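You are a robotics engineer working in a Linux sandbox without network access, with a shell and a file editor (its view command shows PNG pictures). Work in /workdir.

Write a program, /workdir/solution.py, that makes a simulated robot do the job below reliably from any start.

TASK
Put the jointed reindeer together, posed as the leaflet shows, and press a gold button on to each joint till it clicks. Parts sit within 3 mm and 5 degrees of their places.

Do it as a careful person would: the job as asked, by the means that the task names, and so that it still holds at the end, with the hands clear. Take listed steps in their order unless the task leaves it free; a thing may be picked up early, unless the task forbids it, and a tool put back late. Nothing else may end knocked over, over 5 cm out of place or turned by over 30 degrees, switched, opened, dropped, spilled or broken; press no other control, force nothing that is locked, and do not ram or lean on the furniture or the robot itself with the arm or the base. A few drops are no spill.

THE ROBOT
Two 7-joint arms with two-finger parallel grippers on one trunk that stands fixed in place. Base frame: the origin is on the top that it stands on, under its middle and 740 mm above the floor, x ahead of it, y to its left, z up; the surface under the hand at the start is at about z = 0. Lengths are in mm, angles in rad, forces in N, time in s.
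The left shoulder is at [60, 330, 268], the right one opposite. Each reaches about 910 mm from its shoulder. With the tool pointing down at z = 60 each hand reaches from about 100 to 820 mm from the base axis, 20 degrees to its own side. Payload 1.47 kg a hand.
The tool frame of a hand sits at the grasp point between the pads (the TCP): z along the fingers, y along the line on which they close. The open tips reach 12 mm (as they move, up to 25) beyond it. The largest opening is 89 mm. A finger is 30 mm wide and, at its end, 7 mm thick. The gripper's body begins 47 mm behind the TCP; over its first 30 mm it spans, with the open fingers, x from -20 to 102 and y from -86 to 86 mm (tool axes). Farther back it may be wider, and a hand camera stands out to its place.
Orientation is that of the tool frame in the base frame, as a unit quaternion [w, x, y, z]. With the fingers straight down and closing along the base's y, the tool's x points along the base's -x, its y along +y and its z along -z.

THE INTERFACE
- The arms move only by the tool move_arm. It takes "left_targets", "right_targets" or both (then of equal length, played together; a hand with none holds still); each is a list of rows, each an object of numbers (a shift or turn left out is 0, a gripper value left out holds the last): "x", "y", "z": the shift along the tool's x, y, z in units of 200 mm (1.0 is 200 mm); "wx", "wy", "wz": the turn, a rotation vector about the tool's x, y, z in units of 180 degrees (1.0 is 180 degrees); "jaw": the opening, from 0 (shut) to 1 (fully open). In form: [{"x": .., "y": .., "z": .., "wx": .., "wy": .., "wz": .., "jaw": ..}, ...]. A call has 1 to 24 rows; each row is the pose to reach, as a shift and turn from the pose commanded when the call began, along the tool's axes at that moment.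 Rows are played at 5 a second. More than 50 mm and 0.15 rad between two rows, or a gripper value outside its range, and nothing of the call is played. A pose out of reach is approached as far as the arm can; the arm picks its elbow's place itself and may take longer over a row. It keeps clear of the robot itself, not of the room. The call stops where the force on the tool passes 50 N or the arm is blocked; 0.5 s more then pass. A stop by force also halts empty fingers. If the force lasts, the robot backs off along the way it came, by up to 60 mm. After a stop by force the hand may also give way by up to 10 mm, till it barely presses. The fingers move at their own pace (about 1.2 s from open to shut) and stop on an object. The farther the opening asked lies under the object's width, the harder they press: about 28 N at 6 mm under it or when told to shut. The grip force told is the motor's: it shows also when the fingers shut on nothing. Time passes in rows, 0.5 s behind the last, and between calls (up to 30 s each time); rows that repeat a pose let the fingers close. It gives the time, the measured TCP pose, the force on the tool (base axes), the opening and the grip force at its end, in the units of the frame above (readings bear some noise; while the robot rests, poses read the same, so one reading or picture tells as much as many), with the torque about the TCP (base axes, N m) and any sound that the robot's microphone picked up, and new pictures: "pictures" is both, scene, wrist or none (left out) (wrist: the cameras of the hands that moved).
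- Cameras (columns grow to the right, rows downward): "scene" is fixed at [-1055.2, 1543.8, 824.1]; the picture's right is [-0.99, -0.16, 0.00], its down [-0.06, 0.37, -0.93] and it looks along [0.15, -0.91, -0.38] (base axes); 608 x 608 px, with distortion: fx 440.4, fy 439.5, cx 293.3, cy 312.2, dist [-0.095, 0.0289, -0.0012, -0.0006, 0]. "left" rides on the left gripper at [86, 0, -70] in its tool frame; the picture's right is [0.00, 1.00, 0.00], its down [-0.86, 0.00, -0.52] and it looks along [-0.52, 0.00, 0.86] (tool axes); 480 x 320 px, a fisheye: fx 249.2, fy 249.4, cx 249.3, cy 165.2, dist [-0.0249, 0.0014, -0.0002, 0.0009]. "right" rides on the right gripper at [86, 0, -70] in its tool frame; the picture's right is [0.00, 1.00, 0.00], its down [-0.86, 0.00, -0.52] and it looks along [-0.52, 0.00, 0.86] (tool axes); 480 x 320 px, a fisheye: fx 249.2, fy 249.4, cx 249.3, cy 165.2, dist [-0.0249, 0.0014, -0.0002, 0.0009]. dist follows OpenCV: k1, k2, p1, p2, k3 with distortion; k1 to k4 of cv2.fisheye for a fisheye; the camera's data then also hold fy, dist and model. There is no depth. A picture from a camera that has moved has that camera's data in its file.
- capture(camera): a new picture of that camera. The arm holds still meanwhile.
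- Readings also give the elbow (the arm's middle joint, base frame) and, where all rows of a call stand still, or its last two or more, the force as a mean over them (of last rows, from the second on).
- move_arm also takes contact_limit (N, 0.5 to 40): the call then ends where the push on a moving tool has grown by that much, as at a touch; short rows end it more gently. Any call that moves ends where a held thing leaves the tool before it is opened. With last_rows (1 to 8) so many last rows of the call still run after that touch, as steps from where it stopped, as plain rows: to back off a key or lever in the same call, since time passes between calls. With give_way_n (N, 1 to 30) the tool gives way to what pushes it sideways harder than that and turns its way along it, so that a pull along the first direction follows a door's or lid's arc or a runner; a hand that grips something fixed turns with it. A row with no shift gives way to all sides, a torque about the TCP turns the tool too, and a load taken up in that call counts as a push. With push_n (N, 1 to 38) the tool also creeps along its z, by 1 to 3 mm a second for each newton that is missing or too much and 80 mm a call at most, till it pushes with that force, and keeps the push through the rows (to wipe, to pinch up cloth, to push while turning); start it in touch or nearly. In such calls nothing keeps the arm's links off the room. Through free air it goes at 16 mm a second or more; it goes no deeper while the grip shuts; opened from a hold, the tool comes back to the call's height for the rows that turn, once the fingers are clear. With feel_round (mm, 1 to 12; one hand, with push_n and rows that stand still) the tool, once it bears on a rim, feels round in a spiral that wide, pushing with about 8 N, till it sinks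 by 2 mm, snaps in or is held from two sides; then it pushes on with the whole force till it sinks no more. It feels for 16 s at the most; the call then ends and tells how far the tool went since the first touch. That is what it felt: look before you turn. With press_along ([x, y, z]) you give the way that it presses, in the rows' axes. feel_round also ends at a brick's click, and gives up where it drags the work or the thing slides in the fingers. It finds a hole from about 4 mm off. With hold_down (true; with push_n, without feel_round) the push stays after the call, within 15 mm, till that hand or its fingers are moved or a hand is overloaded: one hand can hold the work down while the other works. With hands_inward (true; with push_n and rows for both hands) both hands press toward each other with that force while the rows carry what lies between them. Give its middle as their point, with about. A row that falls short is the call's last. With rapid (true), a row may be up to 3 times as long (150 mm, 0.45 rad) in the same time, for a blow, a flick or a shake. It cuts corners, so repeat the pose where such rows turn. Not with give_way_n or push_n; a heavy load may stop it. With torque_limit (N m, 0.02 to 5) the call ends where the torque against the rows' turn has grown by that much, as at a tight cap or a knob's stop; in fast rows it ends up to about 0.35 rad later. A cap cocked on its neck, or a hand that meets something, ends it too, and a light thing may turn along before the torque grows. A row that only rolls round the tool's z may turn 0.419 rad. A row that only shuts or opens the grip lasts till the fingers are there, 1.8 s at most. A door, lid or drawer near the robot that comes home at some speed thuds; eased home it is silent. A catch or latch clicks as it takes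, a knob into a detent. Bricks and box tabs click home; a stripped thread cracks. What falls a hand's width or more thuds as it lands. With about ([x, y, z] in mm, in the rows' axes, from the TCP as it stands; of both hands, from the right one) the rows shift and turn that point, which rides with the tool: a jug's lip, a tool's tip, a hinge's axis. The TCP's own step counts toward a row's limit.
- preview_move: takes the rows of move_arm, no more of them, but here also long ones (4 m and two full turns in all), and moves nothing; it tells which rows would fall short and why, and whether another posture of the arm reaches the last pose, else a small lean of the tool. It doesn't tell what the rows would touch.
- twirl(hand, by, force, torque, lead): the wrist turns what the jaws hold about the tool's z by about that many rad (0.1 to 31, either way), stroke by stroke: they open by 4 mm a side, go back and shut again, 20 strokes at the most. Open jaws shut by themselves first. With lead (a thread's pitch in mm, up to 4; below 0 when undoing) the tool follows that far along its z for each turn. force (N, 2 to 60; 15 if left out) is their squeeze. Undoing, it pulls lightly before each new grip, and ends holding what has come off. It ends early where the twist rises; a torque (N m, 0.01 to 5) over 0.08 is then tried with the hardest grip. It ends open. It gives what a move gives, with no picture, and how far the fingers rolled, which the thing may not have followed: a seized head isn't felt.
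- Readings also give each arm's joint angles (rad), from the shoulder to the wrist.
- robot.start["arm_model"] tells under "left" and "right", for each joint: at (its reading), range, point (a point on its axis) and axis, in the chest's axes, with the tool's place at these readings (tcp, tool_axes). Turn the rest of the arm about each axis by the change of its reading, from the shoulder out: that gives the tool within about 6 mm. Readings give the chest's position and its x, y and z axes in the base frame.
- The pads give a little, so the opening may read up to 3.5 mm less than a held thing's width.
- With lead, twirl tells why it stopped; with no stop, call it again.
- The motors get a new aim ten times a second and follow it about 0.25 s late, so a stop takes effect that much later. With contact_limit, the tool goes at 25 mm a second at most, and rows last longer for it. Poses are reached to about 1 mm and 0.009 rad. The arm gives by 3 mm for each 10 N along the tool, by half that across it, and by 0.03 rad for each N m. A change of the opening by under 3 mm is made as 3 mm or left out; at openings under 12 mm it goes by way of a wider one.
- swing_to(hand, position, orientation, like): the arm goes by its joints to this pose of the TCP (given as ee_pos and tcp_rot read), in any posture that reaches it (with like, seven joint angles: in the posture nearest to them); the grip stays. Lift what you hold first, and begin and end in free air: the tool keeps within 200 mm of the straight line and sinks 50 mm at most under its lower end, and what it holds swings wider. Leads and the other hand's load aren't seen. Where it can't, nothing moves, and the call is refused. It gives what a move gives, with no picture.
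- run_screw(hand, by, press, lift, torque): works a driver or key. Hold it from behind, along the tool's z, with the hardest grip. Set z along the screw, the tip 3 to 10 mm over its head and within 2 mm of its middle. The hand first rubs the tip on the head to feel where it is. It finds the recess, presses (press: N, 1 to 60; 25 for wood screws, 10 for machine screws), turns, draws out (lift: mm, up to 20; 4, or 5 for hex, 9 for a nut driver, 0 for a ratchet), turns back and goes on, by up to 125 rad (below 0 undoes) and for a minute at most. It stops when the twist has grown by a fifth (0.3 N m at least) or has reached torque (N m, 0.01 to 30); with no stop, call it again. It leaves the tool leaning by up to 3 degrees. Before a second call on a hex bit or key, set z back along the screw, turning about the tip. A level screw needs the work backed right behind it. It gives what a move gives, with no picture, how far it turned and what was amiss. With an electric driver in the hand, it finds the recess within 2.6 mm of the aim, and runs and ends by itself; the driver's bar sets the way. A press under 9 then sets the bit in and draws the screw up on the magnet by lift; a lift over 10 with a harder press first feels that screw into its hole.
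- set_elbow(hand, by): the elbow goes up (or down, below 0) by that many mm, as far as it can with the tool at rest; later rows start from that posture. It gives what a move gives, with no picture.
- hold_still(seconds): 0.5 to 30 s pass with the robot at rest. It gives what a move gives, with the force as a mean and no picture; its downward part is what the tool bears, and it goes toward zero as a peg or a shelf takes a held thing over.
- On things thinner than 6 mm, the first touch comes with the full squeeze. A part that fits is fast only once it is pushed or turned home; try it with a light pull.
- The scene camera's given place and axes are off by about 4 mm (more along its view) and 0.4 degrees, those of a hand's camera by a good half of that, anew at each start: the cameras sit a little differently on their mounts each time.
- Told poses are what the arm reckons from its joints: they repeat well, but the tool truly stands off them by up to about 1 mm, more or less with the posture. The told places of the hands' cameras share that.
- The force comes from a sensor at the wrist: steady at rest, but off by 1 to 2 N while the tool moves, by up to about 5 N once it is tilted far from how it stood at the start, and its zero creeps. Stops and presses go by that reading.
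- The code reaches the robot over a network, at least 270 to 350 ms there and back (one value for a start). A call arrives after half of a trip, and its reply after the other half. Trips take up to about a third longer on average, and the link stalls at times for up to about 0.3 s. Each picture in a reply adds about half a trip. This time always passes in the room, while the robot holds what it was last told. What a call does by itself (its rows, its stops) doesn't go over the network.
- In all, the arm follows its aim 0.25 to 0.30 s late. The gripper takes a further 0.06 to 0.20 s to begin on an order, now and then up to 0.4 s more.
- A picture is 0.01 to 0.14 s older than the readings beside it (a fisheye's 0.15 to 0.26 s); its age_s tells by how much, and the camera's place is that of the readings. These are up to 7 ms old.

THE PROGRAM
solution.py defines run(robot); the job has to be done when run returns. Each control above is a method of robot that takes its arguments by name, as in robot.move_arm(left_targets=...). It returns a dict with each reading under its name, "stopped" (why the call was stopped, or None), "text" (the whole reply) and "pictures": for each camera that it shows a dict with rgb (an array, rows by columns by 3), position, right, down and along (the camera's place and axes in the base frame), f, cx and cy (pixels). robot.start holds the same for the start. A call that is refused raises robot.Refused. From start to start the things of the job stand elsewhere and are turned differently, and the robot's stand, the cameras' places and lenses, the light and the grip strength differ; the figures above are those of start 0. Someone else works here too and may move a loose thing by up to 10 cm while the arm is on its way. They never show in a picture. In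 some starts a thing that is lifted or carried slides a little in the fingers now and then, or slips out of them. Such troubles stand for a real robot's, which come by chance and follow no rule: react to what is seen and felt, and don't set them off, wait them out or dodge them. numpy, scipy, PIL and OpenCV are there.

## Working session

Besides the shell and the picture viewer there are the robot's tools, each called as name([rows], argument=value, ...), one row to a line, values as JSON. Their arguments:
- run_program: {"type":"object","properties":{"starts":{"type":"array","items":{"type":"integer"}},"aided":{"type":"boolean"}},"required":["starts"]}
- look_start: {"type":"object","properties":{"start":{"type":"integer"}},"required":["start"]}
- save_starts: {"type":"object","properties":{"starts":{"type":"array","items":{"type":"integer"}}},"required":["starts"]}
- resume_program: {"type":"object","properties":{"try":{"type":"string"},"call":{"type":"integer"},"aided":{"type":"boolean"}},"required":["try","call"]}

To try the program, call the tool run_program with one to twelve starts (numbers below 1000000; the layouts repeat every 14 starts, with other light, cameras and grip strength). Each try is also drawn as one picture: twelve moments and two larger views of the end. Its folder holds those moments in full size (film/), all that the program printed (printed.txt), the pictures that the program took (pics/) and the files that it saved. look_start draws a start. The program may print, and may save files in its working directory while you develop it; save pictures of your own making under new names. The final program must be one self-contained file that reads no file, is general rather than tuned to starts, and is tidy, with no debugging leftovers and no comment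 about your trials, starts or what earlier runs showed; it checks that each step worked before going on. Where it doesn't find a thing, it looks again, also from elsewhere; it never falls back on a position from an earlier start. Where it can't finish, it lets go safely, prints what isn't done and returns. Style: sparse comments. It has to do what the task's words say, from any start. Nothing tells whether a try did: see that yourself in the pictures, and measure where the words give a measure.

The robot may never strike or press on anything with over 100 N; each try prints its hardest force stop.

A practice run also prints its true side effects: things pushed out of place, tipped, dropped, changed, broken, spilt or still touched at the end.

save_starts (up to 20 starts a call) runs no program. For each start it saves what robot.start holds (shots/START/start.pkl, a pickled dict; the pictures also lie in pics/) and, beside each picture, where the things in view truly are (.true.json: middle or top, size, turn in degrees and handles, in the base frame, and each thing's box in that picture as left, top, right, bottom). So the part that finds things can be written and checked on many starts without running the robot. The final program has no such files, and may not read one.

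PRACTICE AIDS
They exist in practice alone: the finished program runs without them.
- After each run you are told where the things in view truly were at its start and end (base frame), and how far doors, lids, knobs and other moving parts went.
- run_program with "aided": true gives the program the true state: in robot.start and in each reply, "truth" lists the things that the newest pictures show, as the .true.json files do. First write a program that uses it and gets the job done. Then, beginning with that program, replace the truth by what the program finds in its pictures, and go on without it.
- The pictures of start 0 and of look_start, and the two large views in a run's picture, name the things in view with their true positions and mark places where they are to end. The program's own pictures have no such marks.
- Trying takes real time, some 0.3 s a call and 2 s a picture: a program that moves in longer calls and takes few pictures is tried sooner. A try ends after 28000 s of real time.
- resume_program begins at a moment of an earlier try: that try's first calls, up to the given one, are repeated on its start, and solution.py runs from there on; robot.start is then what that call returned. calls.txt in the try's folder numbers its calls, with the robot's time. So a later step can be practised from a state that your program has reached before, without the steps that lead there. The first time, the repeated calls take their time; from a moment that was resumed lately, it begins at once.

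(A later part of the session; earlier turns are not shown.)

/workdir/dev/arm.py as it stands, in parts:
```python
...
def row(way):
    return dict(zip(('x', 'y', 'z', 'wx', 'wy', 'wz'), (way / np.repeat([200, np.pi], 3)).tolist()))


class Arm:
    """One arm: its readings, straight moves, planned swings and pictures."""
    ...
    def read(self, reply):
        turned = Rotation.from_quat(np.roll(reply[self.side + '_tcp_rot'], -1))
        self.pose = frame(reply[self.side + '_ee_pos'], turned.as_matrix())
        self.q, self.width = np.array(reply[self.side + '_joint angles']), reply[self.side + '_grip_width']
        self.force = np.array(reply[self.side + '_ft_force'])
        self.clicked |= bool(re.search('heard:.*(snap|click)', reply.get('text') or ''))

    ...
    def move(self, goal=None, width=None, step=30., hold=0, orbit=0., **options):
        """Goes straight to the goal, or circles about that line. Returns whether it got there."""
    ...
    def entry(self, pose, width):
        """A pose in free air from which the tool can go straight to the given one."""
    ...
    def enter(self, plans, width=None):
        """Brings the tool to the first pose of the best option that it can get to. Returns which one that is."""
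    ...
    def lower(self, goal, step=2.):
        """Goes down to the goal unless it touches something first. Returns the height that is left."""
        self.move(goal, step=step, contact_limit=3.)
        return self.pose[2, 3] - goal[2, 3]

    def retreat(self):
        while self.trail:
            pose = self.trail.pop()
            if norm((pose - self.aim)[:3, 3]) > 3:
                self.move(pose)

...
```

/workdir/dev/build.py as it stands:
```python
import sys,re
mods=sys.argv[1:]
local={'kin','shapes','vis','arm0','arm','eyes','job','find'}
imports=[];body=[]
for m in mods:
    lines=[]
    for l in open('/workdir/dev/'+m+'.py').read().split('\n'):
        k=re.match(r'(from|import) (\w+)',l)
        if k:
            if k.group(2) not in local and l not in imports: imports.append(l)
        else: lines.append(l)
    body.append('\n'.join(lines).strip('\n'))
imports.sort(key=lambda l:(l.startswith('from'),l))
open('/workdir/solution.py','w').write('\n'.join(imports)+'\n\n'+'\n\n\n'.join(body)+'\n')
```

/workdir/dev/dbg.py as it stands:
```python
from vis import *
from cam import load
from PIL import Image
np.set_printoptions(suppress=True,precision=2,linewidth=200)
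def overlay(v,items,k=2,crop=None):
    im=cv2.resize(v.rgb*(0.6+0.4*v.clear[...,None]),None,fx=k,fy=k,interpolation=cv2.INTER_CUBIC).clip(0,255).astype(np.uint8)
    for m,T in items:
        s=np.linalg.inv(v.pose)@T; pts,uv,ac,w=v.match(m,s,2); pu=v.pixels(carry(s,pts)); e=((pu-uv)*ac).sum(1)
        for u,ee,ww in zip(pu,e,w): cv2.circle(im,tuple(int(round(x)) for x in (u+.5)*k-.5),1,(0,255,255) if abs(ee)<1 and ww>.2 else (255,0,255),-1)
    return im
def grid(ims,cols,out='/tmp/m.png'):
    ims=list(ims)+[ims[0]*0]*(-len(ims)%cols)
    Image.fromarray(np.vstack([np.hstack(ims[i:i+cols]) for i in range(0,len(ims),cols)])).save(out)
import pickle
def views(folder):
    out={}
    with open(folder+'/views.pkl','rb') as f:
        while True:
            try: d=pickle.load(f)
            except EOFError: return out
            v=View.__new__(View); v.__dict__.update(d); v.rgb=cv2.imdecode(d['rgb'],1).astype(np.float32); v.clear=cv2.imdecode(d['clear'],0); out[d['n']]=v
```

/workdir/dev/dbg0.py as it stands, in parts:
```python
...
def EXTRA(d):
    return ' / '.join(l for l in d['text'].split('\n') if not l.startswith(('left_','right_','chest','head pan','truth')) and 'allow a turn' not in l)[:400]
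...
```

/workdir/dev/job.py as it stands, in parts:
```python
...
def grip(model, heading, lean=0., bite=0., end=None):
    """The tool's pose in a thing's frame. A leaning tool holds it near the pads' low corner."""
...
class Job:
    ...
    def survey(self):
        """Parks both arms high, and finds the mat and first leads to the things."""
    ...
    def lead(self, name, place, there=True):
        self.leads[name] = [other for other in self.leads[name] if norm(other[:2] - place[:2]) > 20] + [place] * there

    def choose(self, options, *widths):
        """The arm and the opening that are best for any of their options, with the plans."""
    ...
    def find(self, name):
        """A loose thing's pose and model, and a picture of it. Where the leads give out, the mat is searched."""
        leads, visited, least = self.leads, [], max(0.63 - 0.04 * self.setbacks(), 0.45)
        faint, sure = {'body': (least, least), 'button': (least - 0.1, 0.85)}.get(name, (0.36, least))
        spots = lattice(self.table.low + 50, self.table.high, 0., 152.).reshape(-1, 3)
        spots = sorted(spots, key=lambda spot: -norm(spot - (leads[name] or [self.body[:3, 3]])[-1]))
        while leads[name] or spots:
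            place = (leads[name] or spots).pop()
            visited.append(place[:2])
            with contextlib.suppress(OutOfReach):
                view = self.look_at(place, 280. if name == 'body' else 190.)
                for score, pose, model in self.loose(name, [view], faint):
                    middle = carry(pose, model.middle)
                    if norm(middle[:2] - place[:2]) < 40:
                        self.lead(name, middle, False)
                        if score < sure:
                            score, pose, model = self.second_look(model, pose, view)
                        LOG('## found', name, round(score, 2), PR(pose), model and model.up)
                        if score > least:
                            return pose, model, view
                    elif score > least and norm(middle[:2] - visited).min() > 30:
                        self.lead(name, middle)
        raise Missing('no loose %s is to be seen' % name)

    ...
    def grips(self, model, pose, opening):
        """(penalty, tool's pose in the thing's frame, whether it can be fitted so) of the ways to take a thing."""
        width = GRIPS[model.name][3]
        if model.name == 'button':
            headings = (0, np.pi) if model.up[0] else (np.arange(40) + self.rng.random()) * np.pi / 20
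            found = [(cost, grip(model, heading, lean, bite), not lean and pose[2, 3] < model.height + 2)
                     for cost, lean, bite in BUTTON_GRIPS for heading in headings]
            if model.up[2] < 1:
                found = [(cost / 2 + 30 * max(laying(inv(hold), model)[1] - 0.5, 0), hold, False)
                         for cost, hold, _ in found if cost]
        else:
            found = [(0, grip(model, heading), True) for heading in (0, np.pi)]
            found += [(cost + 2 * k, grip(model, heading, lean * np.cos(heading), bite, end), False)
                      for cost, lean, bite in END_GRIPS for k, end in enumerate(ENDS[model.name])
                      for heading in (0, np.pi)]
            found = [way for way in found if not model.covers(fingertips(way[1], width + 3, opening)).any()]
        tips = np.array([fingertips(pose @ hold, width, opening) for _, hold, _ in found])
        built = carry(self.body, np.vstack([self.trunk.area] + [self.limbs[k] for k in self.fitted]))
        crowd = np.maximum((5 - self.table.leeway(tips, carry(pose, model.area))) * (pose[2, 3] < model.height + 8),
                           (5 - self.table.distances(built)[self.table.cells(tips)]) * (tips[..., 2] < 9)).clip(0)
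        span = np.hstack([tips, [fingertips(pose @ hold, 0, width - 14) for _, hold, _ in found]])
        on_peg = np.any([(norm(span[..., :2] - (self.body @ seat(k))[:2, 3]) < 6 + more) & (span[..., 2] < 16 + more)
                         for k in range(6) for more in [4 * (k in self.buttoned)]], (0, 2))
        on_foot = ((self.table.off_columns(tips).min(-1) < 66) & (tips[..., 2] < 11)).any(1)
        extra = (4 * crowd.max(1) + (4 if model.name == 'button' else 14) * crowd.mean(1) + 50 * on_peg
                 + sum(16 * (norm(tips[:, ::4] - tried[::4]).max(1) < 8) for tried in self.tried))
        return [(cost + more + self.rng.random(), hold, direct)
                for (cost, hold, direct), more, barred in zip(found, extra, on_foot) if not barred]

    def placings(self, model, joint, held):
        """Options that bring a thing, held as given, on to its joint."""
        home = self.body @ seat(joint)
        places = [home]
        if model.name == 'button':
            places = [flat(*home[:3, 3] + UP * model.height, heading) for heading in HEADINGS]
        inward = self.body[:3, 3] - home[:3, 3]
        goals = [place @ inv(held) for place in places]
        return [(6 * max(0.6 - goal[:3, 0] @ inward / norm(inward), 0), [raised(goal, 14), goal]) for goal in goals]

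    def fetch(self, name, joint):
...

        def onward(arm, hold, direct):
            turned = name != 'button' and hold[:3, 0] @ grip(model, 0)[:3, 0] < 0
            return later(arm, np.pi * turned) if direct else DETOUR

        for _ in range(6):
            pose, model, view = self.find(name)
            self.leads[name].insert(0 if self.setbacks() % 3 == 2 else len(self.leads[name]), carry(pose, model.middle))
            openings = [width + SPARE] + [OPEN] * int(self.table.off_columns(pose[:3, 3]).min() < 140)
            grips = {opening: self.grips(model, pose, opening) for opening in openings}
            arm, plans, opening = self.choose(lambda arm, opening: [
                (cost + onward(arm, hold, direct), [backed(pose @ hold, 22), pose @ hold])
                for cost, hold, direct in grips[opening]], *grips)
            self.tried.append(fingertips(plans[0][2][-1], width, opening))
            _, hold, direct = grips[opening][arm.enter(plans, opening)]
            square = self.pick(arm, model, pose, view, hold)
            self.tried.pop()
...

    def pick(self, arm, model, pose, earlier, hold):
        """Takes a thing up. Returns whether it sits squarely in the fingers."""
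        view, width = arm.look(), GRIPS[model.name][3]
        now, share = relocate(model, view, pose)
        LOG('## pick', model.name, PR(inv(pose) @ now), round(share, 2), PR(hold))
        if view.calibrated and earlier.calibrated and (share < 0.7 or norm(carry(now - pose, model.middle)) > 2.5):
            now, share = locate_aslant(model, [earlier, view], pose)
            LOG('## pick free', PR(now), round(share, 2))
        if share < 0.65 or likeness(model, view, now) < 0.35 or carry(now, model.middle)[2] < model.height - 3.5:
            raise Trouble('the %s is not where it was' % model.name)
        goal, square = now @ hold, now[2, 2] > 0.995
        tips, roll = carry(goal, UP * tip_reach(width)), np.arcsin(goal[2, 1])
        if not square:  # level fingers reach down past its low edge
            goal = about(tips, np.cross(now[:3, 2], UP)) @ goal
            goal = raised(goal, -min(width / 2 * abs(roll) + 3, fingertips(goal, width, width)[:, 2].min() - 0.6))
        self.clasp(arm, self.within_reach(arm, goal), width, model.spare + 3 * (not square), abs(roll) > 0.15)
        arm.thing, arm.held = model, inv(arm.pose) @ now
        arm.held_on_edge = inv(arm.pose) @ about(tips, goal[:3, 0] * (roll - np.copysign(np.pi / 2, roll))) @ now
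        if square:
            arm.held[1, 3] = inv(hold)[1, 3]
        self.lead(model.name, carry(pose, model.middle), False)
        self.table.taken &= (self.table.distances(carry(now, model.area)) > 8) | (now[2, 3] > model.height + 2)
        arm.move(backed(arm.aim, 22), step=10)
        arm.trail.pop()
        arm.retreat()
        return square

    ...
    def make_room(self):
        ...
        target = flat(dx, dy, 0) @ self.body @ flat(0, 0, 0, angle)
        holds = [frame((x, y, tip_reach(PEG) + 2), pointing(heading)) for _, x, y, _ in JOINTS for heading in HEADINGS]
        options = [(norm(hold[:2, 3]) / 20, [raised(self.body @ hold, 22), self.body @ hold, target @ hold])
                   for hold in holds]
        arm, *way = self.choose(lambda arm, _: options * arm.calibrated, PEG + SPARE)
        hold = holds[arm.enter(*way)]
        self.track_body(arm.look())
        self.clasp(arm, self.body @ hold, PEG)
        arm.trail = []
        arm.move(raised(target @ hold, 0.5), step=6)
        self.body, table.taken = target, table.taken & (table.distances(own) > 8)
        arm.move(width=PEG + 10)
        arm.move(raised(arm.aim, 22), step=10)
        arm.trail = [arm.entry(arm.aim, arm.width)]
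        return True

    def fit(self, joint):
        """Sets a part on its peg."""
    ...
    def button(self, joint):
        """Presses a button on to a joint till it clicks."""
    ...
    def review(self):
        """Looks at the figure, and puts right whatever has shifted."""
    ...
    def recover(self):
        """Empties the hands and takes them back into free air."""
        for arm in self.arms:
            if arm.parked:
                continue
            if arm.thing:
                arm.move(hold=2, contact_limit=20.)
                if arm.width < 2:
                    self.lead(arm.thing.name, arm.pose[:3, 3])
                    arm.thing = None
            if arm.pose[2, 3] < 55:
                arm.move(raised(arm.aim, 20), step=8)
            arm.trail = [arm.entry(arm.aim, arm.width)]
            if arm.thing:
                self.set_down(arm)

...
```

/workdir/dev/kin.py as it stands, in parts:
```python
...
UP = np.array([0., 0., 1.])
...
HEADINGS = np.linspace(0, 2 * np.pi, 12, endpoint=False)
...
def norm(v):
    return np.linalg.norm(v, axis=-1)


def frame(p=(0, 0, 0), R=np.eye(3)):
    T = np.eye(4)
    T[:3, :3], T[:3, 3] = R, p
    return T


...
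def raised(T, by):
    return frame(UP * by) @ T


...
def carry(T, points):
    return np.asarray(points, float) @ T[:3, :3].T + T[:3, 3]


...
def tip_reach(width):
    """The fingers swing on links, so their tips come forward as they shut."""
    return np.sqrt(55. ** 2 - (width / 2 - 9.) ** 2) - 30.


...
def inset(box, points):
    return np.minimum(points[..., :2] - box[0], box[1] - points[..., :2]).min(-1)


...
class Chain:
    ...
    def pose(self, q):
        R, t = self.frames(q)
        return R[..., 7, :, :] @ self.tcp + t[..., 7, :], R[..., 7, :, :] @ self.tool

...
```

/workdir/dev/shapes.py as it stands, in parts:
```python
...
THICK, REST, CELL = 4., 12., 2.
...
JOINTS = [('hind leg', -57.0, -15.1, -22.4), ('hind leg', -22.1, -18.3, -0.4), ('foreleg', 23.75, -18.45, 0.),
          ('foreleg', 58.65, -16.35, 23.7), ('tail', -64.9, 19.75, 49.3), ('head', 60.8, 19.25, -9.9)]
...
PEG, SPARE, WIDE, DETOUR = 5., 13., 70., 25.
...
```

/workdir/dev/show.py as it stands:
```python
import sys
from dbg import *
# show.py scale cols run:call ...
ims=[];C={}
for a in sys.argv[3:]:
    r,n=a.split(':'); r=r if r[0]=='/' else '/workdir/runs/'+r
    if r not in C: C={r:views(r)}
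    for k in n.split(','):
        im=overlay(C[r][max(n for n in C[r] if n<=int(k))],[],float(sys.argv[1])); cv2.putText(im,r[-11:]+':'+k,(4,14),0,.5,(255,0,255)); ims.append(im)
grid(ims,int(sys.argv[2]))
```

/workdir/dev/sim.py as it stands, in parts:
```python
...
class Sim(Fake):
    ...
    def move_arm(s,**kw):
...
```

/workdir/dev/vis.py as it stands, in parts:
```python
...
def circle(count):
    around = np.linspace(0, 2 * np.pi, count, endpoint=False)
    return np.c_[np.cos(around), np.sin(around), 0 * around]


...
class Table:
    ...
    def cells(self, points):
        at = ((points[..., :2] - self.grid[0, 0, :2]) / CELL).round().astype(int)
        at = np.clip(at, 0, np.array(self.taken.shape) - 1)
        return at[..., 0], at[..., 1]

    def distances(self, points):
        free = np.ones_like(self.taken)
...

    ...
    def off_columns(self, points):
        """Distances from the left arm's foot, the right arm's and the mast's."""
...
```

```bash
cd /workdir/runs; awk '$2>=583 && $2<=613' 036_start100/log.txt | grep -E "move|pick|TROUB" | cut -c1-150 | tail -14; awk '$2>760' 036_start100/log.txt | grep -E "found bu|## pick|TROUB|## thread" | cut -c1-150; python3 ../dev/show.py 1.5 2 036_start100:588,607,$(awk '$2>800' 036_start100/log.txt | grep "## pick b" | awk '{print $2}' | sed -n '3p;9p' | paste -sd,)
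```

```text
 110  593 left move [247.1 -39.3 195.7] err [ 0.1 -0.5  0.2] f [-0.4  0.2 -0.2] w 69.6 clr 86 time: 1055.1
 111  596 left move [269.7 -16.  195.7] err [0.1 0.1 0.2] f [-0.4  0.1  0.2] w 69.6 clr 111 time: 1059.5
 112  599 left move [253.2 -82.4 105.7] err [-0.2  0.1 -0.1] f [-0.2  0.1  0. ] w 69.6 clr 45 time: 1064.5
 114  602 left move [252.2 -11.9  77.6] err [-0.2 -0.1 -0. ] f [ 0.  -0.1 -0.5] w 69.6 clr 89 time: 1070.3
 116  604 left move [252.2 -11.9  77.6] err [-0.2 -0.  -0.1] f [-0.1  0.  -0.1] w 26.9 clr 89 time: 1074.7
 116  606 left move [240.4 -35.6  52. ] err [-0.1 -0.5 -0.3] f [0.5 0.5 0.4] w 26.9 clr 49 time: 1078.4
 116  607 ## pick button [-0.05 -0.27 -0.  ] yaw 0.0 tilt [-0.  0.] 1.0 [ 6.35 -2.19 21.57] yaw 160.9 tilt [32.4  0. ]
 116  608 left move [235.  -34.   43.8] err [-0.2  0.1 -0.3] f [0.1 0.1 0.2] w 26.9 clr 51 time: 1080.1
 116  609 left move [228.6 -31.8  33.9] err [ 2.5 -1.3  2.7] f [-0.1  0.2  0.3] w 26.9 clr 52 time: 1081.9 / stopped in row 4 (left hand): the force o
 116  610 left move [230.7 -32.5  37.6] err [-0.5 -0.2  0.1] f [0.  0.2 0.2] w 26.9 clr 53 time: 1083.0
 116  611 left move [230.7 -32.5  37.6] err [ 0.  -0.4  0.7] f [0.9 0.1 2.6] w 0.0 clr 53 time: 1084.9
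 116  612 left move [230.7 -32.5  37.6] err [-0.2 -0.3 -0.4] f [0.2 0.2 0.2] w 22.0 clr 53 time: 1086.6
 116  612 ## TROUBLE the fingers missed
 116  613 left move [230.7 -32.5  57.6] err [-0.2 -0.1  0.1] f [ 0.1  0.2 -0.1] w 22.0 clr 60 time: 1088.1
 180  775 ## found button 0.78 [218.39 -29.91  12.3 ] yaw -0.0 tilt [-0. -0.] [0. 0. 1.]
 184  780 ## pick button [-0.02 -0.54  0.  ] yaw -0.0 tilt [-0. -0.] 1.0 [-0.71 11.83 20.24] yaw -86.5 tilt [43.  0.]
 184  782 ## TROUBLE the fingers met something
 191  797 ## found button 0.77 [216.11 -34.05  12.3 ] yaw -0.0 tilt [ 0. -0.] [0. 0. 1.]
 196  802 ## pick button [0.33 0.02 0.  ] yaw -0.0 tilt [0. 0.] 1.0 [  0.48 -11.85  20.24] yaw 92.3 tilt [43.  0.]
 197  804 ## TROUBLE the fingers met something
 202  821 ## found button 0.75 [216.26 -32.65  12.3 ] yaw -0.0 tilt [ 0. -0.] [0. 0. 1.]
 203  826 ## pick button [ 0.12 -0.25  0.  ] yaw -0.0 tilt [-0.  0.] 0.96 [-6.6   1.23 21.57] yaw -10.6 tilt [32.4  0. ]
 203  828 ## TROUBLE the fingers met something
 213  850 ## found button 0.75 [216.57 -32.74  12.3 ] yaw 0.0 tilt [-0.  0.] [0. 0. 1.]
 214  857 ## pick button [ 0.52 -0.2  -0.  ] yaw 0.0 tilt [ 0. -0.] 1.0 [  6.17 -14.97  17.93] yaw 112.4 tilt [49.7  0. ]
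 214  859 ## TROUBLE the fingers met something
 218  873 ## found button 0.76 [214.13 -31.87  12.3 ] yaw -0.0 tilt [-0.  0.] [0. 0. 1.]
 221  880 ## pick button [-0.1   0.22  0.  ] yaw -0.0 tilt [-0.  0.] 1.0 [  2.16 -11.66  20.24] yaw 100.5 tilt [43.  0.]
 221  882 ## TROUBLE the fingers met something
 232  928 ## found button 0.79 [213.79 -25.36  12.3 ] yaw -0.0 tilt [0. 0.] [0. 0. 1.]
 235  934 ## pick button [-0.12  0.12  0.  ] yaw -0.0 tilt [-0.  0.] 1.0 [  4.51 -10.96  20.24] yaw 112.4 tilt [43.  0.]
 235  936 ## TROUBLE the fingers met something
 246  961 ## found button 0.77 [213.17 -25.32  12.3 ] yaw -0.0 tilt [-0. -0.] [0. 0. 1.]
 247  967 ## pick button [ 0.23 -0.07  0.  ] yaw -0.0 tilt [ 0. -0.] 1.0 [-2.46 11.6  20.24] yaw -78.0 tilt [43.  0.]
 247  969 ## TROUBLE the fingers met something
 252  984 ## found button 0.8 [211.59 -24.82  12.3 ] yaw -0.0 tilt [ 0. -0.] [0. 0. 1.]
 253  989 ## pick button [-0.3   0.99  0.  ] yaw -0.0 tilt [ 0. -0.] 1.0 [ 0.99 16.16 17.93] yaw -93.5 tilt [49.7  0. ]
 253  991 ## TROUBLE the fingers met something
 260 1037 ## found button 0.72 [203.59 -24.48  12.3 ] yaw -0.0 tilt [ 0. -0.] [0. 0. 1.]
 260 1041 ## pick button [-0.04 -0.    0.  ] yaw -0.0 tilt [0. 0.] 0.96 [-0.62  6.69 21.57] yaw -84.7 tilt [32.4  0. ]
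 260 1046 ## TROUBLE the fingers missed
 266 1092 ## found button 0.75 [194.34 -24.52  12.3 ] yaw -0.0 tilt [-0. -0.] [0. 0. 1.]
 266 1097 ## pick button [ 0.01 -0.35  0.  ] yaw -0.0 tilt [0. 0.] 0.95 [ 1.99  6.41 21.57] yaw -107.2 tilt [32.4  0. ]
 266 1102 ## TROUBLE the fingers missed
```

View /tmp/m.png

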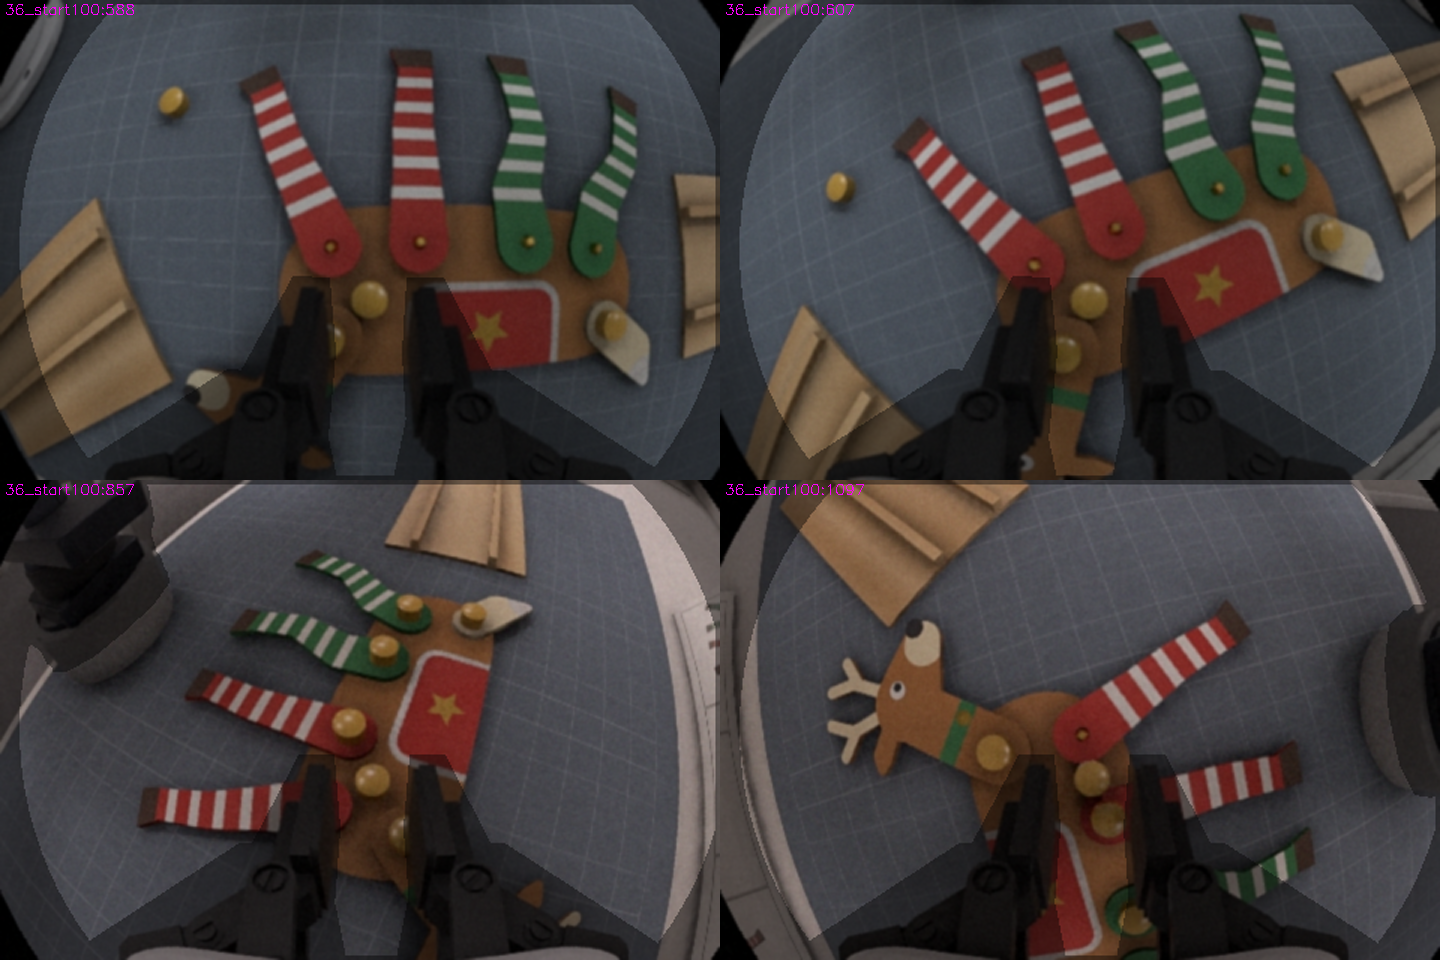

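```bash
cd /workdir/dev; cat e13.py; cat dbg0.py; sed -n 1,110p kin.py; sed -n 208,216p ../runs/036_start99/calls.txt | cut -c1-200
```

```text
from job import *
def run(robot):
    WATCH(robot)
    job = Job(robot); job.survey(); job.review()
    rng = np.random.default_rng(1)
    spots = [(345, y) for y in (-110, -60, -10, 40, 90, 140)]
    for n, name in enumerate(['button'] * 6 + ['foreleg', 'hind leg', 'tail', 'head']):
        try:
            arm = job.fetch(name, {'button': 4, 'foreleg': 2, 'hind leg': 0, 'tail': 4, 'head': 5}[name])
            x, y = spots[n] if n < 6 else [(150, 130), (140, -130), (330, -380), (200, -400)][n - 6]
            h, lean = [(60, 0), (80, .1), (100, .3), (130, .4), (70, .2), (100, 0), (120, 1.4), (120, 1.4), (120, 1.4), (120, 1.4)][n]
            arm.enter(arm.plans([(0, [frame((x, y, h), pointing(a, lean))]) for a in HEADINGS], 40.))
            arm.thing = None
            arm.move(width=arm.width + 8, hold=2)
            LOG('## DROP', name, x, y, h, lean)
            job.look_at(np.array([x, y, 0.]), 150.)
        except Trouble as t:
            LOG('## TROUBLE', name, t); job.recover()
import pickle
import time
np.set_printoptions(suppress=True, precision=2, linewidth=250, legacy='1.25')
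LOGF = open('log.txt', 'w')
CALLS = [0]
T0 = time.process_time()
def LOG(*a):
    print('%4.0f %4d' % (time.process_time() - T0, CALLS[0]), *a, file=LOGF, flush=True)
def EXTRA(d):
    return ' / '.join(l for l in d['text'].split('\n') if not l.startswith(('left_','right_','chest','head pan','truth')) and 'allow a turn' not in l)[:400]
def PR(T): return '%s yaw %.1f tilt %s'%(T[:3,3].round(2),np.degrees(yaw_of(T)),np.degrees(T[2,:2]).round(1))
def WATCH(robot):
    out = open('truth.txt', 'w')
    def wrapped(f):
        def g(**k):
            d = f(**k)
            CALLS[0] += 1
            for t in d.get('truth', []) if isinstance(d, dict) else []:
                print(CALLS[0], t['name'], t.get('centre'), t.get('yaw'), t.get('size'), {k: v for k, v in t.items() if k not in ('name', 'centre', 'yaw', 'size', 'box')} or '', file=out, flush=True)
            return d
        return g
    for n in ('move_arm', 'swing_to', 'capture', 'preview_move'):
        try: setattr(robot, n, wrapped(getattr(robot, n)))
        except Exception as e: return e
def KEEP(view):
    with open('views.pkl', 'ab') as f:
        d = dict(view.__dict__, n=CALLS[0]); d['rgb'] = cv2.imencode('.png', view.rgb.round().astype(np.uint8))[1]; d['clear'] = cv2.imencode('.png', view.clear)[1]
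        pickle.dump(d, f)
    return 'look'

STATE = None
def RESUME(job):
    if STATE: job.note_fitted(set(STATE[0])); job.buttoned = set(STATE[1])
import numpy as np
from numpy.linalg import inv
from scipy.spatial.transform import Rotation

SIDES = ('left', 'right')
UP = np.array([0., 0., 1.])
OPEN = 88.9
HEADINGS = np.linspace(0, 2 * np.pi, 12, endpoint=False)
LENS = np.array([86., 0., -70.])
SIGHT = np.array([-0.517, 0., 0.856])
GAZE = np.array([-0.296, 0., 0.955])
MOUNT = Rotation.from_matrix(np.c_[[0, 1, 0], np.cross(SIGHT, [0, 1, 0]), SIGHT]).as_matrix()
EFFORT = np.array([0.8, 0.8, 0.7, 0.7, 0.7, 0.5, 0.25])
LEAST_GAP, TRAVEL_GAP, TRAVEL_FLOOR, SWIVEL = 5., 22., 26., 0.9

# Capsules (link, end, end, radius) of the right arm stretched upward, from its shoulder.
ARM_SHAPE = [(1, (0, -15, 0), (0, -15, 0), 52), (2, (0, 65, 0), (0, 65, 0), 50), (2, (0, 70, 40), (0, 60, 110), 45),
             (2, (0, 20, 130), (0, 0, 165), 50), (3, (0, 0, 190), (52, 10, 293), 50),
             (4, (52, -60, 293), (-20, -55, 375), 45), (4, (-25, -30, 400), (-25, 0, 420), 48),
             (5, (-25, 0, 460), (-25, 0, 510), 42), (5, (-25, -45, 540), (-25, -62, 635), 34),
             (6, (-25, 0, 635), (-101, 0, 640), 42), (6, (-101, 0, 670), (-101, 0, 720), 40)]
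HAND_SHAPE = [((0, 0, -140), (-6, 0, -85), 40), ((0, -22, -85), (0, 22, -85), 34), ((50, 0, -112), (80, 0, -85), 13),
              ((87, 0, -76), (87, 0, -76), 17)]
WRIST = (0, 0, -260, 20)
FOOT_SHAPE = [((0, 0, -260), (0, 0, -35), 50), ((-60, 0, -235), (-78, 0, -235), 24)]
MAST_SHAPE = [((0, 0, 0), (0, 0, 46), 50), ((-95, 0, 92), (43, 0, 92), 34), ((0, 0, 110), (-100, 0, 485), 27),
              ((-110, 0, 520), (-155, 0, 690), 42), ((-120, -30, 790), (-120, 30, 790), 95)]


def turn(axis, angle):
    angle = np.asarray(angle, float)
    i, j = (axis + 1) % 3, (axis + 2) % 3
    R = np.zeros(angle.shape + (3, 3))
    R[..., axis, axis] = 1
    R[..., i, i] = R[..., j, j] = np.cos(angle)
    R[..., j, i] = np.sin(angle)
    R[..., i, j] = -np.sin(angle)
    return R


def wrap(angle):
    return (angle + np.pi) % (2 * np.pi) - np.pi


def apply(R, v):
    return (R @ np.asarray(v, float)[..., None])[..., 0]


def back(R):
    return np.swapaxes(R, -1, -2)


def norm(v):
    return np.linalg.norm(v, axis=-1)


def frame(p=(0, 0, 0), R=np.eye(3)):
    T = np.eye(4)
    T[:3, :3], T[:3, 3] = R, p
    return T


def flat(x, y, z, yaw=0.):
    return frame((x, y, z), turn(2, yaw))


def nudge(v):
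    return frame(v[:3], Rotation.from_rotvec(v[3:]).as_matrix())


def about(point, spin):
    return nudge(np.r_[point, spin]) @ frame(-point)


def raised(T, by):
    return frame(UP * by) @ T


def backed(T, by):
    return T @ frame(-UP * by)


def carry(T, points):
    return np.asarray(points, float) @ T[:3, :3].T + T[:3, 3]


def yaw_of(T):
    return np.arctan2(T[1, 0], T[0, 0])


def spin_of(T):
    return Rotation.from_matrix(T[:3, :3]).as_rotvec()


def pointing(heading, lean=0.):
    """Fingers down, the camera's side toward the heading; a lean raises the camera."""
    return turn(2, heading) @ turn(1, -lean) @ np.diag([1., -1., -1.])


def tip_reach(width):
    """The fingers swing on links, so their tips come forward as they shut."""
    return np.sqrt(55. ** 2 - (width / 2 - 9.) ** 2) - 30.


def balls_of(capsules):
    out = []
    for a, b, r in capsules:
        a, b = np.array(a, float), np.array(b, float)
        out += [[*p, r] for p in np.linspace(a, b, int(np.ceil(norm(b - a) / r / 0.9)) + 1)]
    return np.array(out)
208 378.9 s move_arm
209 380.3 s move_arm
210 380.8 s capture
211 383.1 s swing_to
212 384.7 s move_arm
213 386.7 s move_arm
214 388.1 s move_arm
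215 391.7 s swing_to
216 394.9 s move_arm
```

```bash
cd /workdir/dev; cp job.py job_v36.py; cat > /tmp/ed.py <<'EOF'
s = open('/workdir/dev/job.py').read()
def rep(a, b):
    global s
    assert s.count(a) == 1, (s.count(a), a)
    s = s.replace(a, b)

i = s.index("        built = carry(self.body, np.vstack([self.trunk.area]")
j = s.index("    def placings(")
s = s[:i] + '''        crowd = (5 - self.leeway(tips, model, pose)).clip(0)
        on_foot = ((self.table.off_columns(tips).min(-1) < 66) & (tips[..., 2] < 11)).any(1)
        extra = (4 * crowd.max(1) + (4 if model.name == 'button' else 14) * crowd.mean(1)
                 + sum(16 * (norm(tips[:, ::4] - tried[::4]).max(1) < 8) for tried in self.tried))
        return [(cost + more + self.peg_penalty(pose @ hold, opening) + self.rng.random(), hold, direct)
                for (cost, hold, direct), more, barred in zip(found, extra, on_foot) if not barred]

    def leeway(self, points, model, pose):
        """How far places around a thing are from other things, and from pieces of the figure that stand as high."""
        pieces = [(self.trunk.area, THICK)] + [(self.limbs[k], 2 * THICK) for k in self.fitted]
        known = np.vstack([carry(pose, model.area)] + [carry(self.body, area) for area, _ in pieces])
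        free = np.where(pose[2, 3] < model.height + 8, self.table.leeway(points, known), np.inf)
        for area, height in pieces:
            gap = self.table.distances(carry(self.body, area))[self.table.cells(points)]
            free = np.where(points[..., 2] < height + 1, np.minimum(free, gap), free)
        return free

    def peg_penalty(self, tool, opening):
        """Grows as fingers on their way to a pose pass close to a peg or a fitted button."""
        pegs = carry(inv(tool) @ self.body, [(x, y, 8) for _, x, y, _ in JOINTS])
        beyond = np.c_[np.abs(pegs[:, :2]), pegs[:, 2]] - (15, opening / 2 + 7, tip_reach(opening))
        gap = norm(beyond.clip(0)) - [7.5 if k in self.buttoned else PEG / 2 for k in range(6)]
        return 16 * np.clip(3 - gap.min(), 0, 3.5)

''' + s[j:]

rep('''            openings = [width + SPARE]''', '''            with contextlib.suppress(OutOfReach):
                if self.draw_clear(model, pose):
                    continue
            openings = [width + SPARE]''')

rep('''    def pick(self, arm, model, pose, earlier, hold):
''', '''    def draw_clear(self, model, pose):
        """Draws a hemmed-in thing that could not be taken into the open, with the shut fingers on its top."""
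        area = carry(raised(pose, 1.5 - model.height), model.area)
        elsewhere = [tips for tips in self.tried if norm(area - tips.mean(0)).min() > 25]
        if len(self.tried) < len(elsewhere) + 2 or self.leeway(area, model, pose).min() > 10:
            return False
        shifts = np.arange(5, 110, 5)[:, None, None] * circle(36)
        places = area + shifts[..., None, :]
        free = np.minimum(self.leeway(places, model, pose), inset(self.table.mat, places))
        cost = 30 * (free < 1).mean(-1).cumsum(0) + np.maximum(15 - free.min(-1), 0) + norm(shifts) / 20
        shift = frame(shifts.reshape(-1, 3)[cost.argmin()])
        tools = [raised(pose @ grip(model, heading), 3) for heading in HEADINGS[::1 if model.name == 'button' else 6]]
        options = [(self.peg_penalty(tool, 0), [raised(tool, 25), tool, shift @ tool]) for tool in tools]
        arm, *way = self.choose(lambda *_: options, 1.)
        arm.lower(tools[arm.enter(*way)], 1.5)
        arm.move(raised(arm.pose, -1.5))
        arm.move(shift @ arm.aim, step=4, contact_limit=15.)
        self.tried = elsewhere
        self.lead(model.name, carry(pose, model.middle), False)
        self.lead(model.name, carry(shift @ pose, model.middle))
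        arm.withdraw()
        return True

    def pick(self, arm, model, pose, earlier, hold):
''')
rep('''        arm.trail = []
        arm.move(raised(target @ hold, 0.5), step=6)''', '''        arm.move(raised(target @ hold, 0.5), step=6)''')
rep('''        arm.move(raised(arm.aim, 22), step=10)
        arm.trail = [arm.entry(arm.aim, arm.width)]
        return True
''', '''        arm.withdraw()
        return True
''')
rep('''            if arm.pose[2, 3] < 55:
                arm.move(raised(arm.aim, 20), step=8)
            arm.trail = [arm.entry(arm.aim, arm.width)]
''', '''            arm.withdraw()
''')
open('/workdir/dev/job.py', 'w').write(s)
s = open('/workdir/dev/arm.py').read()
rep('''    def retreat(self):
''', '''    def withdraw(self):
        """Lifts a low hand, aslant if the robot's own body is in the way, and notes a way out from there."""
        if self.pose[2, 3] < 55:
            goals = [frame(shift + 22 * UP) @ self.aim for shift in (0, *20 * circle(8))]
            self.move(next(filter(self.reaches, goals), goals[0]), step=8)
        self.trail = [self.entry(self.aim, self.width)]

    def retreat(self):
''')
open('/workdir/dev/arm.py', 'w').write(s)
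EOF
python3 /tmp/ed.py; cat > e17.py <<'EOF'
from job import *
STATE = ([0, 1, 2, 3], [])
def plates_only(self):
    if self.table is None:
        self.survey()
    self.review()
    if 4 not in self.fitted:
        self.fit(4)
    self.review()
Job.work = plates_only
EOF
python3 build.py kin shapes vis arm dbg0 job e17; awk 'length>120' job.py arm.py | grep -v LOG
```

```text
(no output)
```

resume_program(try="036_start99", call=214, aided=true)

```text
start 99: the program ran to its end; ended at 906 s after 304 calls; force stops 1, the hardest at 50 N; side effects: none; picture: runs/037_start99/film.png
truly, at the start (base frame, mm): reindeer body middle [144.0, -75.0, 7.0], turned 93.0 degrees; reindeer hind leg middle [215.0, -455.0, 14.0], turned 91.0 degrees; reindeer hind leg middle [213.0, -341.0, 14.0], turned 91.0 degrees; reindeer foreleg middle [214.0, -397.0, 14.0], turned 91.0 degrees; reindeer foreleg middle [212.0, -283.0, 14.0], turned 91.0 degrees; reindeer tail middle [231.0, 81.0, 14.0], turned 91.0 degrees; reindeer head middle [214.0, 177.0, 14.0], turned 91.0 degrees; snap button middle [288.0, 18.0, 5.0], turned 99.0 degrees; snap button middle [288.0, -201.0, 5.0], turned 69.0 degrees; snap button middle [312.0, 105.0, 5.0], turned 107.0 degrees; snap button middle [331.0, -169.0, 5.0], turned 91.0 degrees; snap button middle [368.0, 130.0, 5.0], turned 87.0 degrees; snap button middle [372.0, -349.0, 5.0], turned 56.0 degrees; ribbed rest middle [214.0, -369.0, 6.0], turned -179.0 degrees; ribbed rest middle [218.0, 137.0, 6.0], turned -179.0 degrees
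truly, at the end (base frame, mm): reindeer body middle [209.0, -107.0, 7.0], turned 121.0 degrees; reindeer hind leg middle [270.0, -95.0, 5.0], turned 122.0 degrees; reindeer hind leg middle [291.0, -141.0, 5.0], turned 100.0 degrees; reindeer foreleg middle [219.0, -12.0, 9.0], turned 144.0 degrees; reindeer foreleg middle [248.0, -56.0, 5.0], turned 121.0 degrees; reindeer tail middle [312.0, -107.0, 2.0], turned 137.0 degrees; reindeer head middle [214.0, 177.0, 14.0], turned 91.0 degrees; snap button middle [288.0, 18.0, 5.0], turned 99.0 degrees; snap button middle [288.0, -201.0, 5.0], turned 69.0 degrees; snap button middle [312.0, 105.0, 5.0], turned 107.0 degrees; snap button middle [331.0, -169.0, 5.0], turned 91.0 degrees; snap button middle [368.0, 130.0, 5.0], turned 87.0 degrees; snap button middle [372.0, -349.0, 5.0], turned 56.0 degrees; ribbed rest middle [214.0, -369.0, 6.0], turned -179.0 degrees; ribbed rest middle [218.0, 137.0, 6.0], turned -179.0 degrees
Trying again: the fingers met something
Trying again: the fingers met something
Trying again: the fingers met something
Trying again: the fingers met something
Trying again: the fingers met something
Trying again: the fingers met something
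Trying again: the fingers met something
Trying again: the fingers met something
Trying again: the tail is not where it was
Trying again: the tail is not where it was
Trying again: the fingers met something
Not done: foreleg, tail, head, button on the hind leg, button on the hind leg, button on the foreleg, button on the foreleg, button on the tail, button on the head
```

```bash
cd /workdir/runs; grep -E "found tail|TROUB| w 0\.[0-9] | w 1\.[0-9] " 037_start99/log.txt | cut -c1-330 | head -60
```

```text
   0    2 right move [ 296.7 -114.   310. ] err [-0.6  0.2 -0.3] f [-0.2  0.4 -0.4] w 0.0 clr -26 time: 387.7
  26   50 ## found tail 0.96 [316.24 -95.35   4.  ] yaw 138.7 tilt [0. 0.] [0. 0. 1.]
  26   56 ## TROUBLE the fingers met something
  28   65 ## found tail 0.96 [316.13 -96.17   4.  ] yaw 138.5 tilt [0. 0.] [0. 0. 1.]
  28   71 ## TROUBLE the fingers met something
  29   80 ## found tail 0.96 [316.2  -95.72   4.  ] yaw 138.5 tilt [-0.  0.] [0. 0. 1.]
  29   81 right move [275.3 -55.  105.7] err [0.1 0.1 0.2] f [-0.2  0.4 -0.1] w 0.0 clr 81 time: 541.8
  30   83 right move [ 304.6 -110.8   53.6] err [-0.1  0.2 -0.2] f [-0.1  0.3 -0.2] w 0.0 clr 72 time: 546.6
  30   84 right move [ 304.6 -110.8   28.6] err [0.3 0.4 0. ] f [-0.1  0.5 -0.4] w 0.0 clr 71 time: 550.9
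  30   85 right move [ 304.9 -110.4   27.1] err [0.1 0.3 1.2] f [-1.3 -0.7  3.3] w 0.0 clr 71 time: 551.8
  30   86 right move [348.2 -85.4  27.1] err [-42.8 -24.6   1.5] f [-0.3  0.4 -0.3] w 0.0 clr 71 time: 553.0 / stops so far: 1, the hardest at 50 N / stopped in row 2 (right hand): the force on the tool passed its limit at 50 N (the readings are from after the stop); the commanded pose is now the measured one
  30   88 right move [ 305.4 -110.    50.6] err [0.  0.1 0. ] f [-0.5  0.3 -0.5] w 0.0 clr 72 time: 554.7 / stops so far: 1, the hardest at 50 N
  30   89 right move [ 305.4 -110.    61.3] err [ 0.5 -0.2  0.5] f [-0.2  0.5 -0.5] w 0.0 clr 74 time: 555.7 / stops so far: 1, the hardest at 50 N
  31   95 ## found tail 0.97 [316.41 -95.65   4.  ] yaw 138.5 tilt [-0.  0.] [0. 0. 1.]
  31  101 ## TROUBLE the fingers met something
  33  110 ## found tail 0.95 [316.5  -95.07   4.  ] yaw 138.7 tilt [-0.  0.] [0. 0. 1.]
  33  116 ## TROUBLE the fingers met something
  36  129 ## found tail 0.5 [ 171.68 -269.75   16.  ] yaw 177.4 tilt [-0. -0.] [0. 0. 1.]
  37  133 ## found tail 0.96 [316.76 -94.77   4.  ] yaw 138.6 tilt [-0.  0.] [0. 0. 1.]
  37  134 right move [249.  -71.4 105.7] err [ 0.3  0.5 -0.1] f [ 0.1  0.5 -0.4] w 0.0 clr 34 time: 627.2 / stops so far: 1, the hardest at 50 N
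  37  136 right move [ 305.2 -109.9   53.6] err [-0.4 -0.   0.1] f [ 0.1  0.3 -0.3] w 0.0 clr 72 time: 630.6 / stops so far: 1, the hardest at 50 N
  37  137 right move [ 305.2 -109.9   28.6] err [0.3 0.7 0.3] f [-0.1  0.7 -0.3] w 0.0 clr 71 time: 634.9 / stops so far: 1, the hardest at 50 N
  37  138 right move [ 305.5 -109.2   27.4] err [-0.2  0.1  1.1] f [-1.2 -0.2  3.4] w 0.0 clr 71 time: 635.8 / stops so far: 1, the hardest at 50 N
  37  139 right move [348.8 -84.2  27.4] err [-40.  -22.9   1. ] f [ 0.4 -0.4  1.7] w 0.0 clr 73 time: 637.2 / stops so far: 1, the hardest at 50 N / stopped in row 3 (right hand): the force on the tool changed by as much as was asked; the commanded pose now lies on the row's line, as far along as the tool got
  37  141 right move [ 308.9 -107.2   49.4] err [-0.8  0.  -0.1] f [ 0.   0.5 -0.5] w 0.0 clr 74 time: 638.9 / stops so far: 1, the hardest at 50 N
  37  142 right move [ 308.9 -107.2   61.3] err [-0.2 -0.3 -0.2] f [ 0.2  0.5 -0.5] w 0.0 clr 75 time: 639.9 / stops so far: 1, the hardest at 50 N
  38  148 ## found tail 0.97 [318.41 -93.97   4.  ] yaw 138.7 tilt [0. 0.] [0. 0. 1.]
  38  154 ## TROUBLE the fingers met something
  40  163 ## found tail 0.95 [318.59 -94.02   4.  ] yaw 138.6 tilt [-0.  0.] [0. 0. 1.]
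  40  169 ## TROUBLE the fingers met something
  43  193 ## found tail 0.93 [319.18 -94.38   4.  ] yaw 137.7 tilt [-0.  0.] [0. 0. 1.]
  43  194 right move [308.5 -44.7 105.7] err [-0.3  0.2  0.1] f [ 0.   0.6 -0.1] w 0.0 clr 111 time: 721.4 / stops so far: 1, the hardest at 50 N
  43  196 right move [ 307.4 -109.3   53.6] err [-0.3  0.4  0.4] f [-0.1  0.4 -0.2] w 0.0 clr 82 time: 726.9 / stops so far: 1, the hardest at 50 N
  43  197 right move [ 307.4 -109.3   28.6] err [ 0.5 -0.1 -0.2] f [0.1 0.6 0. ] w 0.0 clr 81 time: 731.1 / stops so far: 1, the hardest at 50 N
  43  198 right move [ 307.9 -109.4   26.9] err [0.1 0.3 1.2] f [-1.2 -0.2  4.5] w 0.0 clr 81 time: 732.1 / stops so far: 1, the hardest at 50 N
  43  199 right move [350.2 -94.   26.9] err [-33.7 -12.4   1.3] f [0.1 1.1 2.4] w 0.0 clr 85 time: 733.7 / stops so far: 1, the hardest at 50 N / stopped in row 4 (right hand): the force on the tool changed by as much as was asked; the commanded pose now lies on the row's line, as far along as the tool got
  43  201 right move [ 316.5 -106.3   48.9] err [-0.9  0.2 -0.5] f [ 0.2  0.6 -0.2] w 0.0 clr 85 time: 735.4 / stops so far: 1, the hardest at 50 N
  43  202 right move [ 316.5 -106.3   61.3] err [-0.9 -0.   0.7] f [ 0.   0.6 -0.1] w 0.0 clr 86 time: 736.5 / stops so far: 1, the hardest at 50 N
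  44  208 ## found tail 0.97 [321.87 -94.24   4.  ] yaw 137.8 tilt [-0.  0.] [0. 0. 1.]
  44  214 ## TROUBLE the fingers met something
  47  223 ## found tail 0.97 [321.71 -94.34   4.  ] yaw 137.8 tilt [0. 0.] [0. 0. 1.]
  47  230 ## TROUBLE the fingers met something
  49  239 ## found tail 0.96 [321.74 -93.95   4.  ] yaw 137.8 tilt [-0.  0.] [0. 0. 1.]
  49  240 right move [311.4 -44.9 105.7] err [-0.3  0.1  0. ] f [-0.3  0.6  0.2] w 0.0 clr 111 time: 800.6 / stops so far: 1, the hardest at 50 N
  49  242 right move [ 309.9 -108.9   53.6] err [ 0.2 -0.3 -0.3] f [-0.3  0.5  0.1] w 0.0 clr 76 time: 806.2 / stops so far: 1, the hardest at 50 N
  49  243 right move [ 309.9 -108.9   28.6] err [0.1 0.4 0.2] f [-0.2  0.5  0.2] w 0.0 clr 74 time: 810.5 / stops so far: 1, the hardest at 50 N
  49  244 right move [ 310.  -108.5   27.3] err [-0.2  0.1  1.1] f [-1.2 -0.2  3.4] w 0.0 clr 74 time: 811.5 / stops so far: 1, the hardest at 50 N
  49  245 right move [349.  -86.   27.3] err [-34.6 -19.9   1.2] f [-1.1  0.7  2.3] w 0.0 clr 77 time: 812.9 / stops so far: 1, the hardest at 50 N / stopped in row 3 (right hand): the force on the tool changed by as much as was asked; the commanded pose now lies on the row's line, as far along as the tool got
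  49  247 right move [ 314.4 -105.9   49.3] err [-1.2  0.  -0.4] f [-0.2  0.3 -0.2] w 0.0 clr 77 time: 814.6 / stops so far: 1, the hardest at 50 N
  49  248 right move [ 314.4 -105.9   61.3] err [ 0.1  0.1 -0.4] f [-0.5  0.5 -0.4] w 0.0 clr 79 time: 815.7 / stops so far: 1, the hardest at 50 N
  52  258 ## found tail 0.47 [ 170.53 -269.09    4.  ] yaw 177.2 tilt [0. 0.] [0. 0. 1.]
  53  265 ## TROUBLE the tail is not where it was
  56  279 ## found tail 0.51 [ 171.72 -269.43   16.  ] yaw 177.2 tilt [-0.  0.] [0. 0. 1.]
  57  284 ## TROUBLE the tail is not where it was
  59  292 ## found tail 0.96 [323.56 -91.81   4.  ] yaw 137.7 tilt [-0.  0.] [0. 0. 1.]
  59  300 ## TROUBLE the fingers met something
```

```bash
cd /workdir/dev; cat > e18.py <<'EOF'
from job import *
def run(robot):
    arm = Arm(robot, 'right')
    way = np.array([43.3, 25., 0]) / 50
    for n, step, opt in ((10, 0.5, dict(push_n=1.5, contact_limit=12)), (10, 1., dict(push_n=1.5, contact_limit=12)), (10, 1., dict(push_n=1.5)), (10, 2., dict(push_n=2.)), (10, 1., dict(contact_limit=8.))):
        local = arm.pose[:3, :3].T @ way
        try:
            d = robot.move_arm(right_targets=[row(np.r_[local * step * (k + 1), 0, 0, 0]) for k in range(n)], pictures='wrist', **opt)
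        except robot.Refused as e:
            print('refused', e); continue
        arm.read(d)
        print(n, step, opt, arm.pose[:3, 3], arm.force, d['stopped'], EXTRA(d)[:300], [t['centre'] for t in d['truth'] if 'tail' in t['name']])
EOF
python3 build.py kin shapes vis arm dbg0 job e18
```

```text
(no output)
```

resume_program(try="037_start99", call=298, aided=true)

```text
start 99: the program ran to its end; ended at 566 s after 5 calls; force stops 0; side effects: rd tail is still touched; picture: runs/038_start99/film.png
truly, at the start (base frame, mm): reindeer body middle [144.0, -75.0, 7.0], turned 93.0 degrees; reindeer hind leg middle [215.0, -455.0, 14.0], turned 91.0 degrees; reindeer hind leg middle [213.0, -341.0, 14.0], turned 91.0 degrees; reindeer foreleg middle [214.0, -397.0, 14.0], turned 91.0 degrees; reindeer foreleg middle [212.0, -283.0, 14.0], turned 91.0 degrees; reindeer tail middle [231.0, 81.0, 14.0], turned 91.0 degrees; reindeer head middle [214.0, 177.0, 14.0], turned 91.0 degrees; snap button middle [288.0, 18.0, 5.0], turned 99.0 degrees; snap button middle [288.0, -201.0, 5.0], turned 69.0 degrees; snap button middle [312.0, 105.0, 5.0], turned 107.0 degrees; snap button middle [331.0, -169.0, 5.0], turned 91.0 degrees; snap button middle [368.0, 130.0, 5.0], turned 87.0 degrees; snap button middle [372.0, -349.0, 5.0], turned 56.0 degrees; ribbed rest middle [214.0, -369.0, 6.0], turned -179.0 degrees; ribbed rest middle [218.0, 137.0, 6.0], turned -179.0 degrees
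truly, at the end (base frame, mm): reindeer body middle [209.0, -107.0, 7.0], turned 121.0 degrees; reindeer hind leg middle [270.0, -94.0, 5.0], turned 122.0 degrees; reindeer hind leg middle [291.0, -141.0, 5.0], turned 99.0 degrees; reindeer foreleg middle [219.0, -12.0, 9.0], turned 144.0 degrees; reindeer foreleg middle [247.0, -55.0, 5.0], turned 120.0 degrees; reindeer tail middle [344.0, -86.0, 2.0], turned 138.0 degrees; reindeer head middle [214.0, 177.0, 14.0], turned 91.0 degrees; snap button middle [288.0, 18.0, 5.0], turned 99.0 degrees; snap button middle [312.0, 105.0, 5.0], turned 107.0 degrees; snap button middle [331.0, -169.0, 5.0], turned 91.0 degrees; snap button middle [368.0, 130.0, 5.0], turned 87.0 degrees; ribbed rest middle [218.0, 137.0, 6.0], turned -179.0 degrees; ribbed rest middle [214.0, -369.0, 6.0], turned -179.0 degrees
10 0.5 {'push_n': 1.5, 'contact_limit': 12} [ 309.  -108.2   28.3] [-1.7  0.5  2.9] None time: 553.6 [[307.0, -108.0, 2.0]]
10 1.0 {'push_n': 1.5, 'contact_limit': 12} [ 317.6 -102.9   28.4] [-1.1 -0.6  3. ] None time: 556.6 [[315.0, -103.0, 2.0]]
10 1.0 {'push_n': 1.5} [326.1 -98.5  28.3] [ 0.   0.2 -0.2] None time: 559.5 [[322.0, -98.0, 2.0]]
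10 2.0 {'push_n': 2.0} [343.4 -88.3  28.2] [-1.9  0.   3.6] None time: 562.5 [[335.0, -90.0, 2.0]]
10 1.0 {'contact_limit': 8.0} [352.2 -83.4  28.4] [-1.4 -1.   3.5] None time: 565.4 [[344.0, -86.0, 2.0]]
```

```bash
cd /workdir/runs; grep -nE "55[01]\.[0-9] s" 037_start99/calls.txt
```

```text
298:298 550.9 s move_arm
299:299 551.8 s move_arm
```

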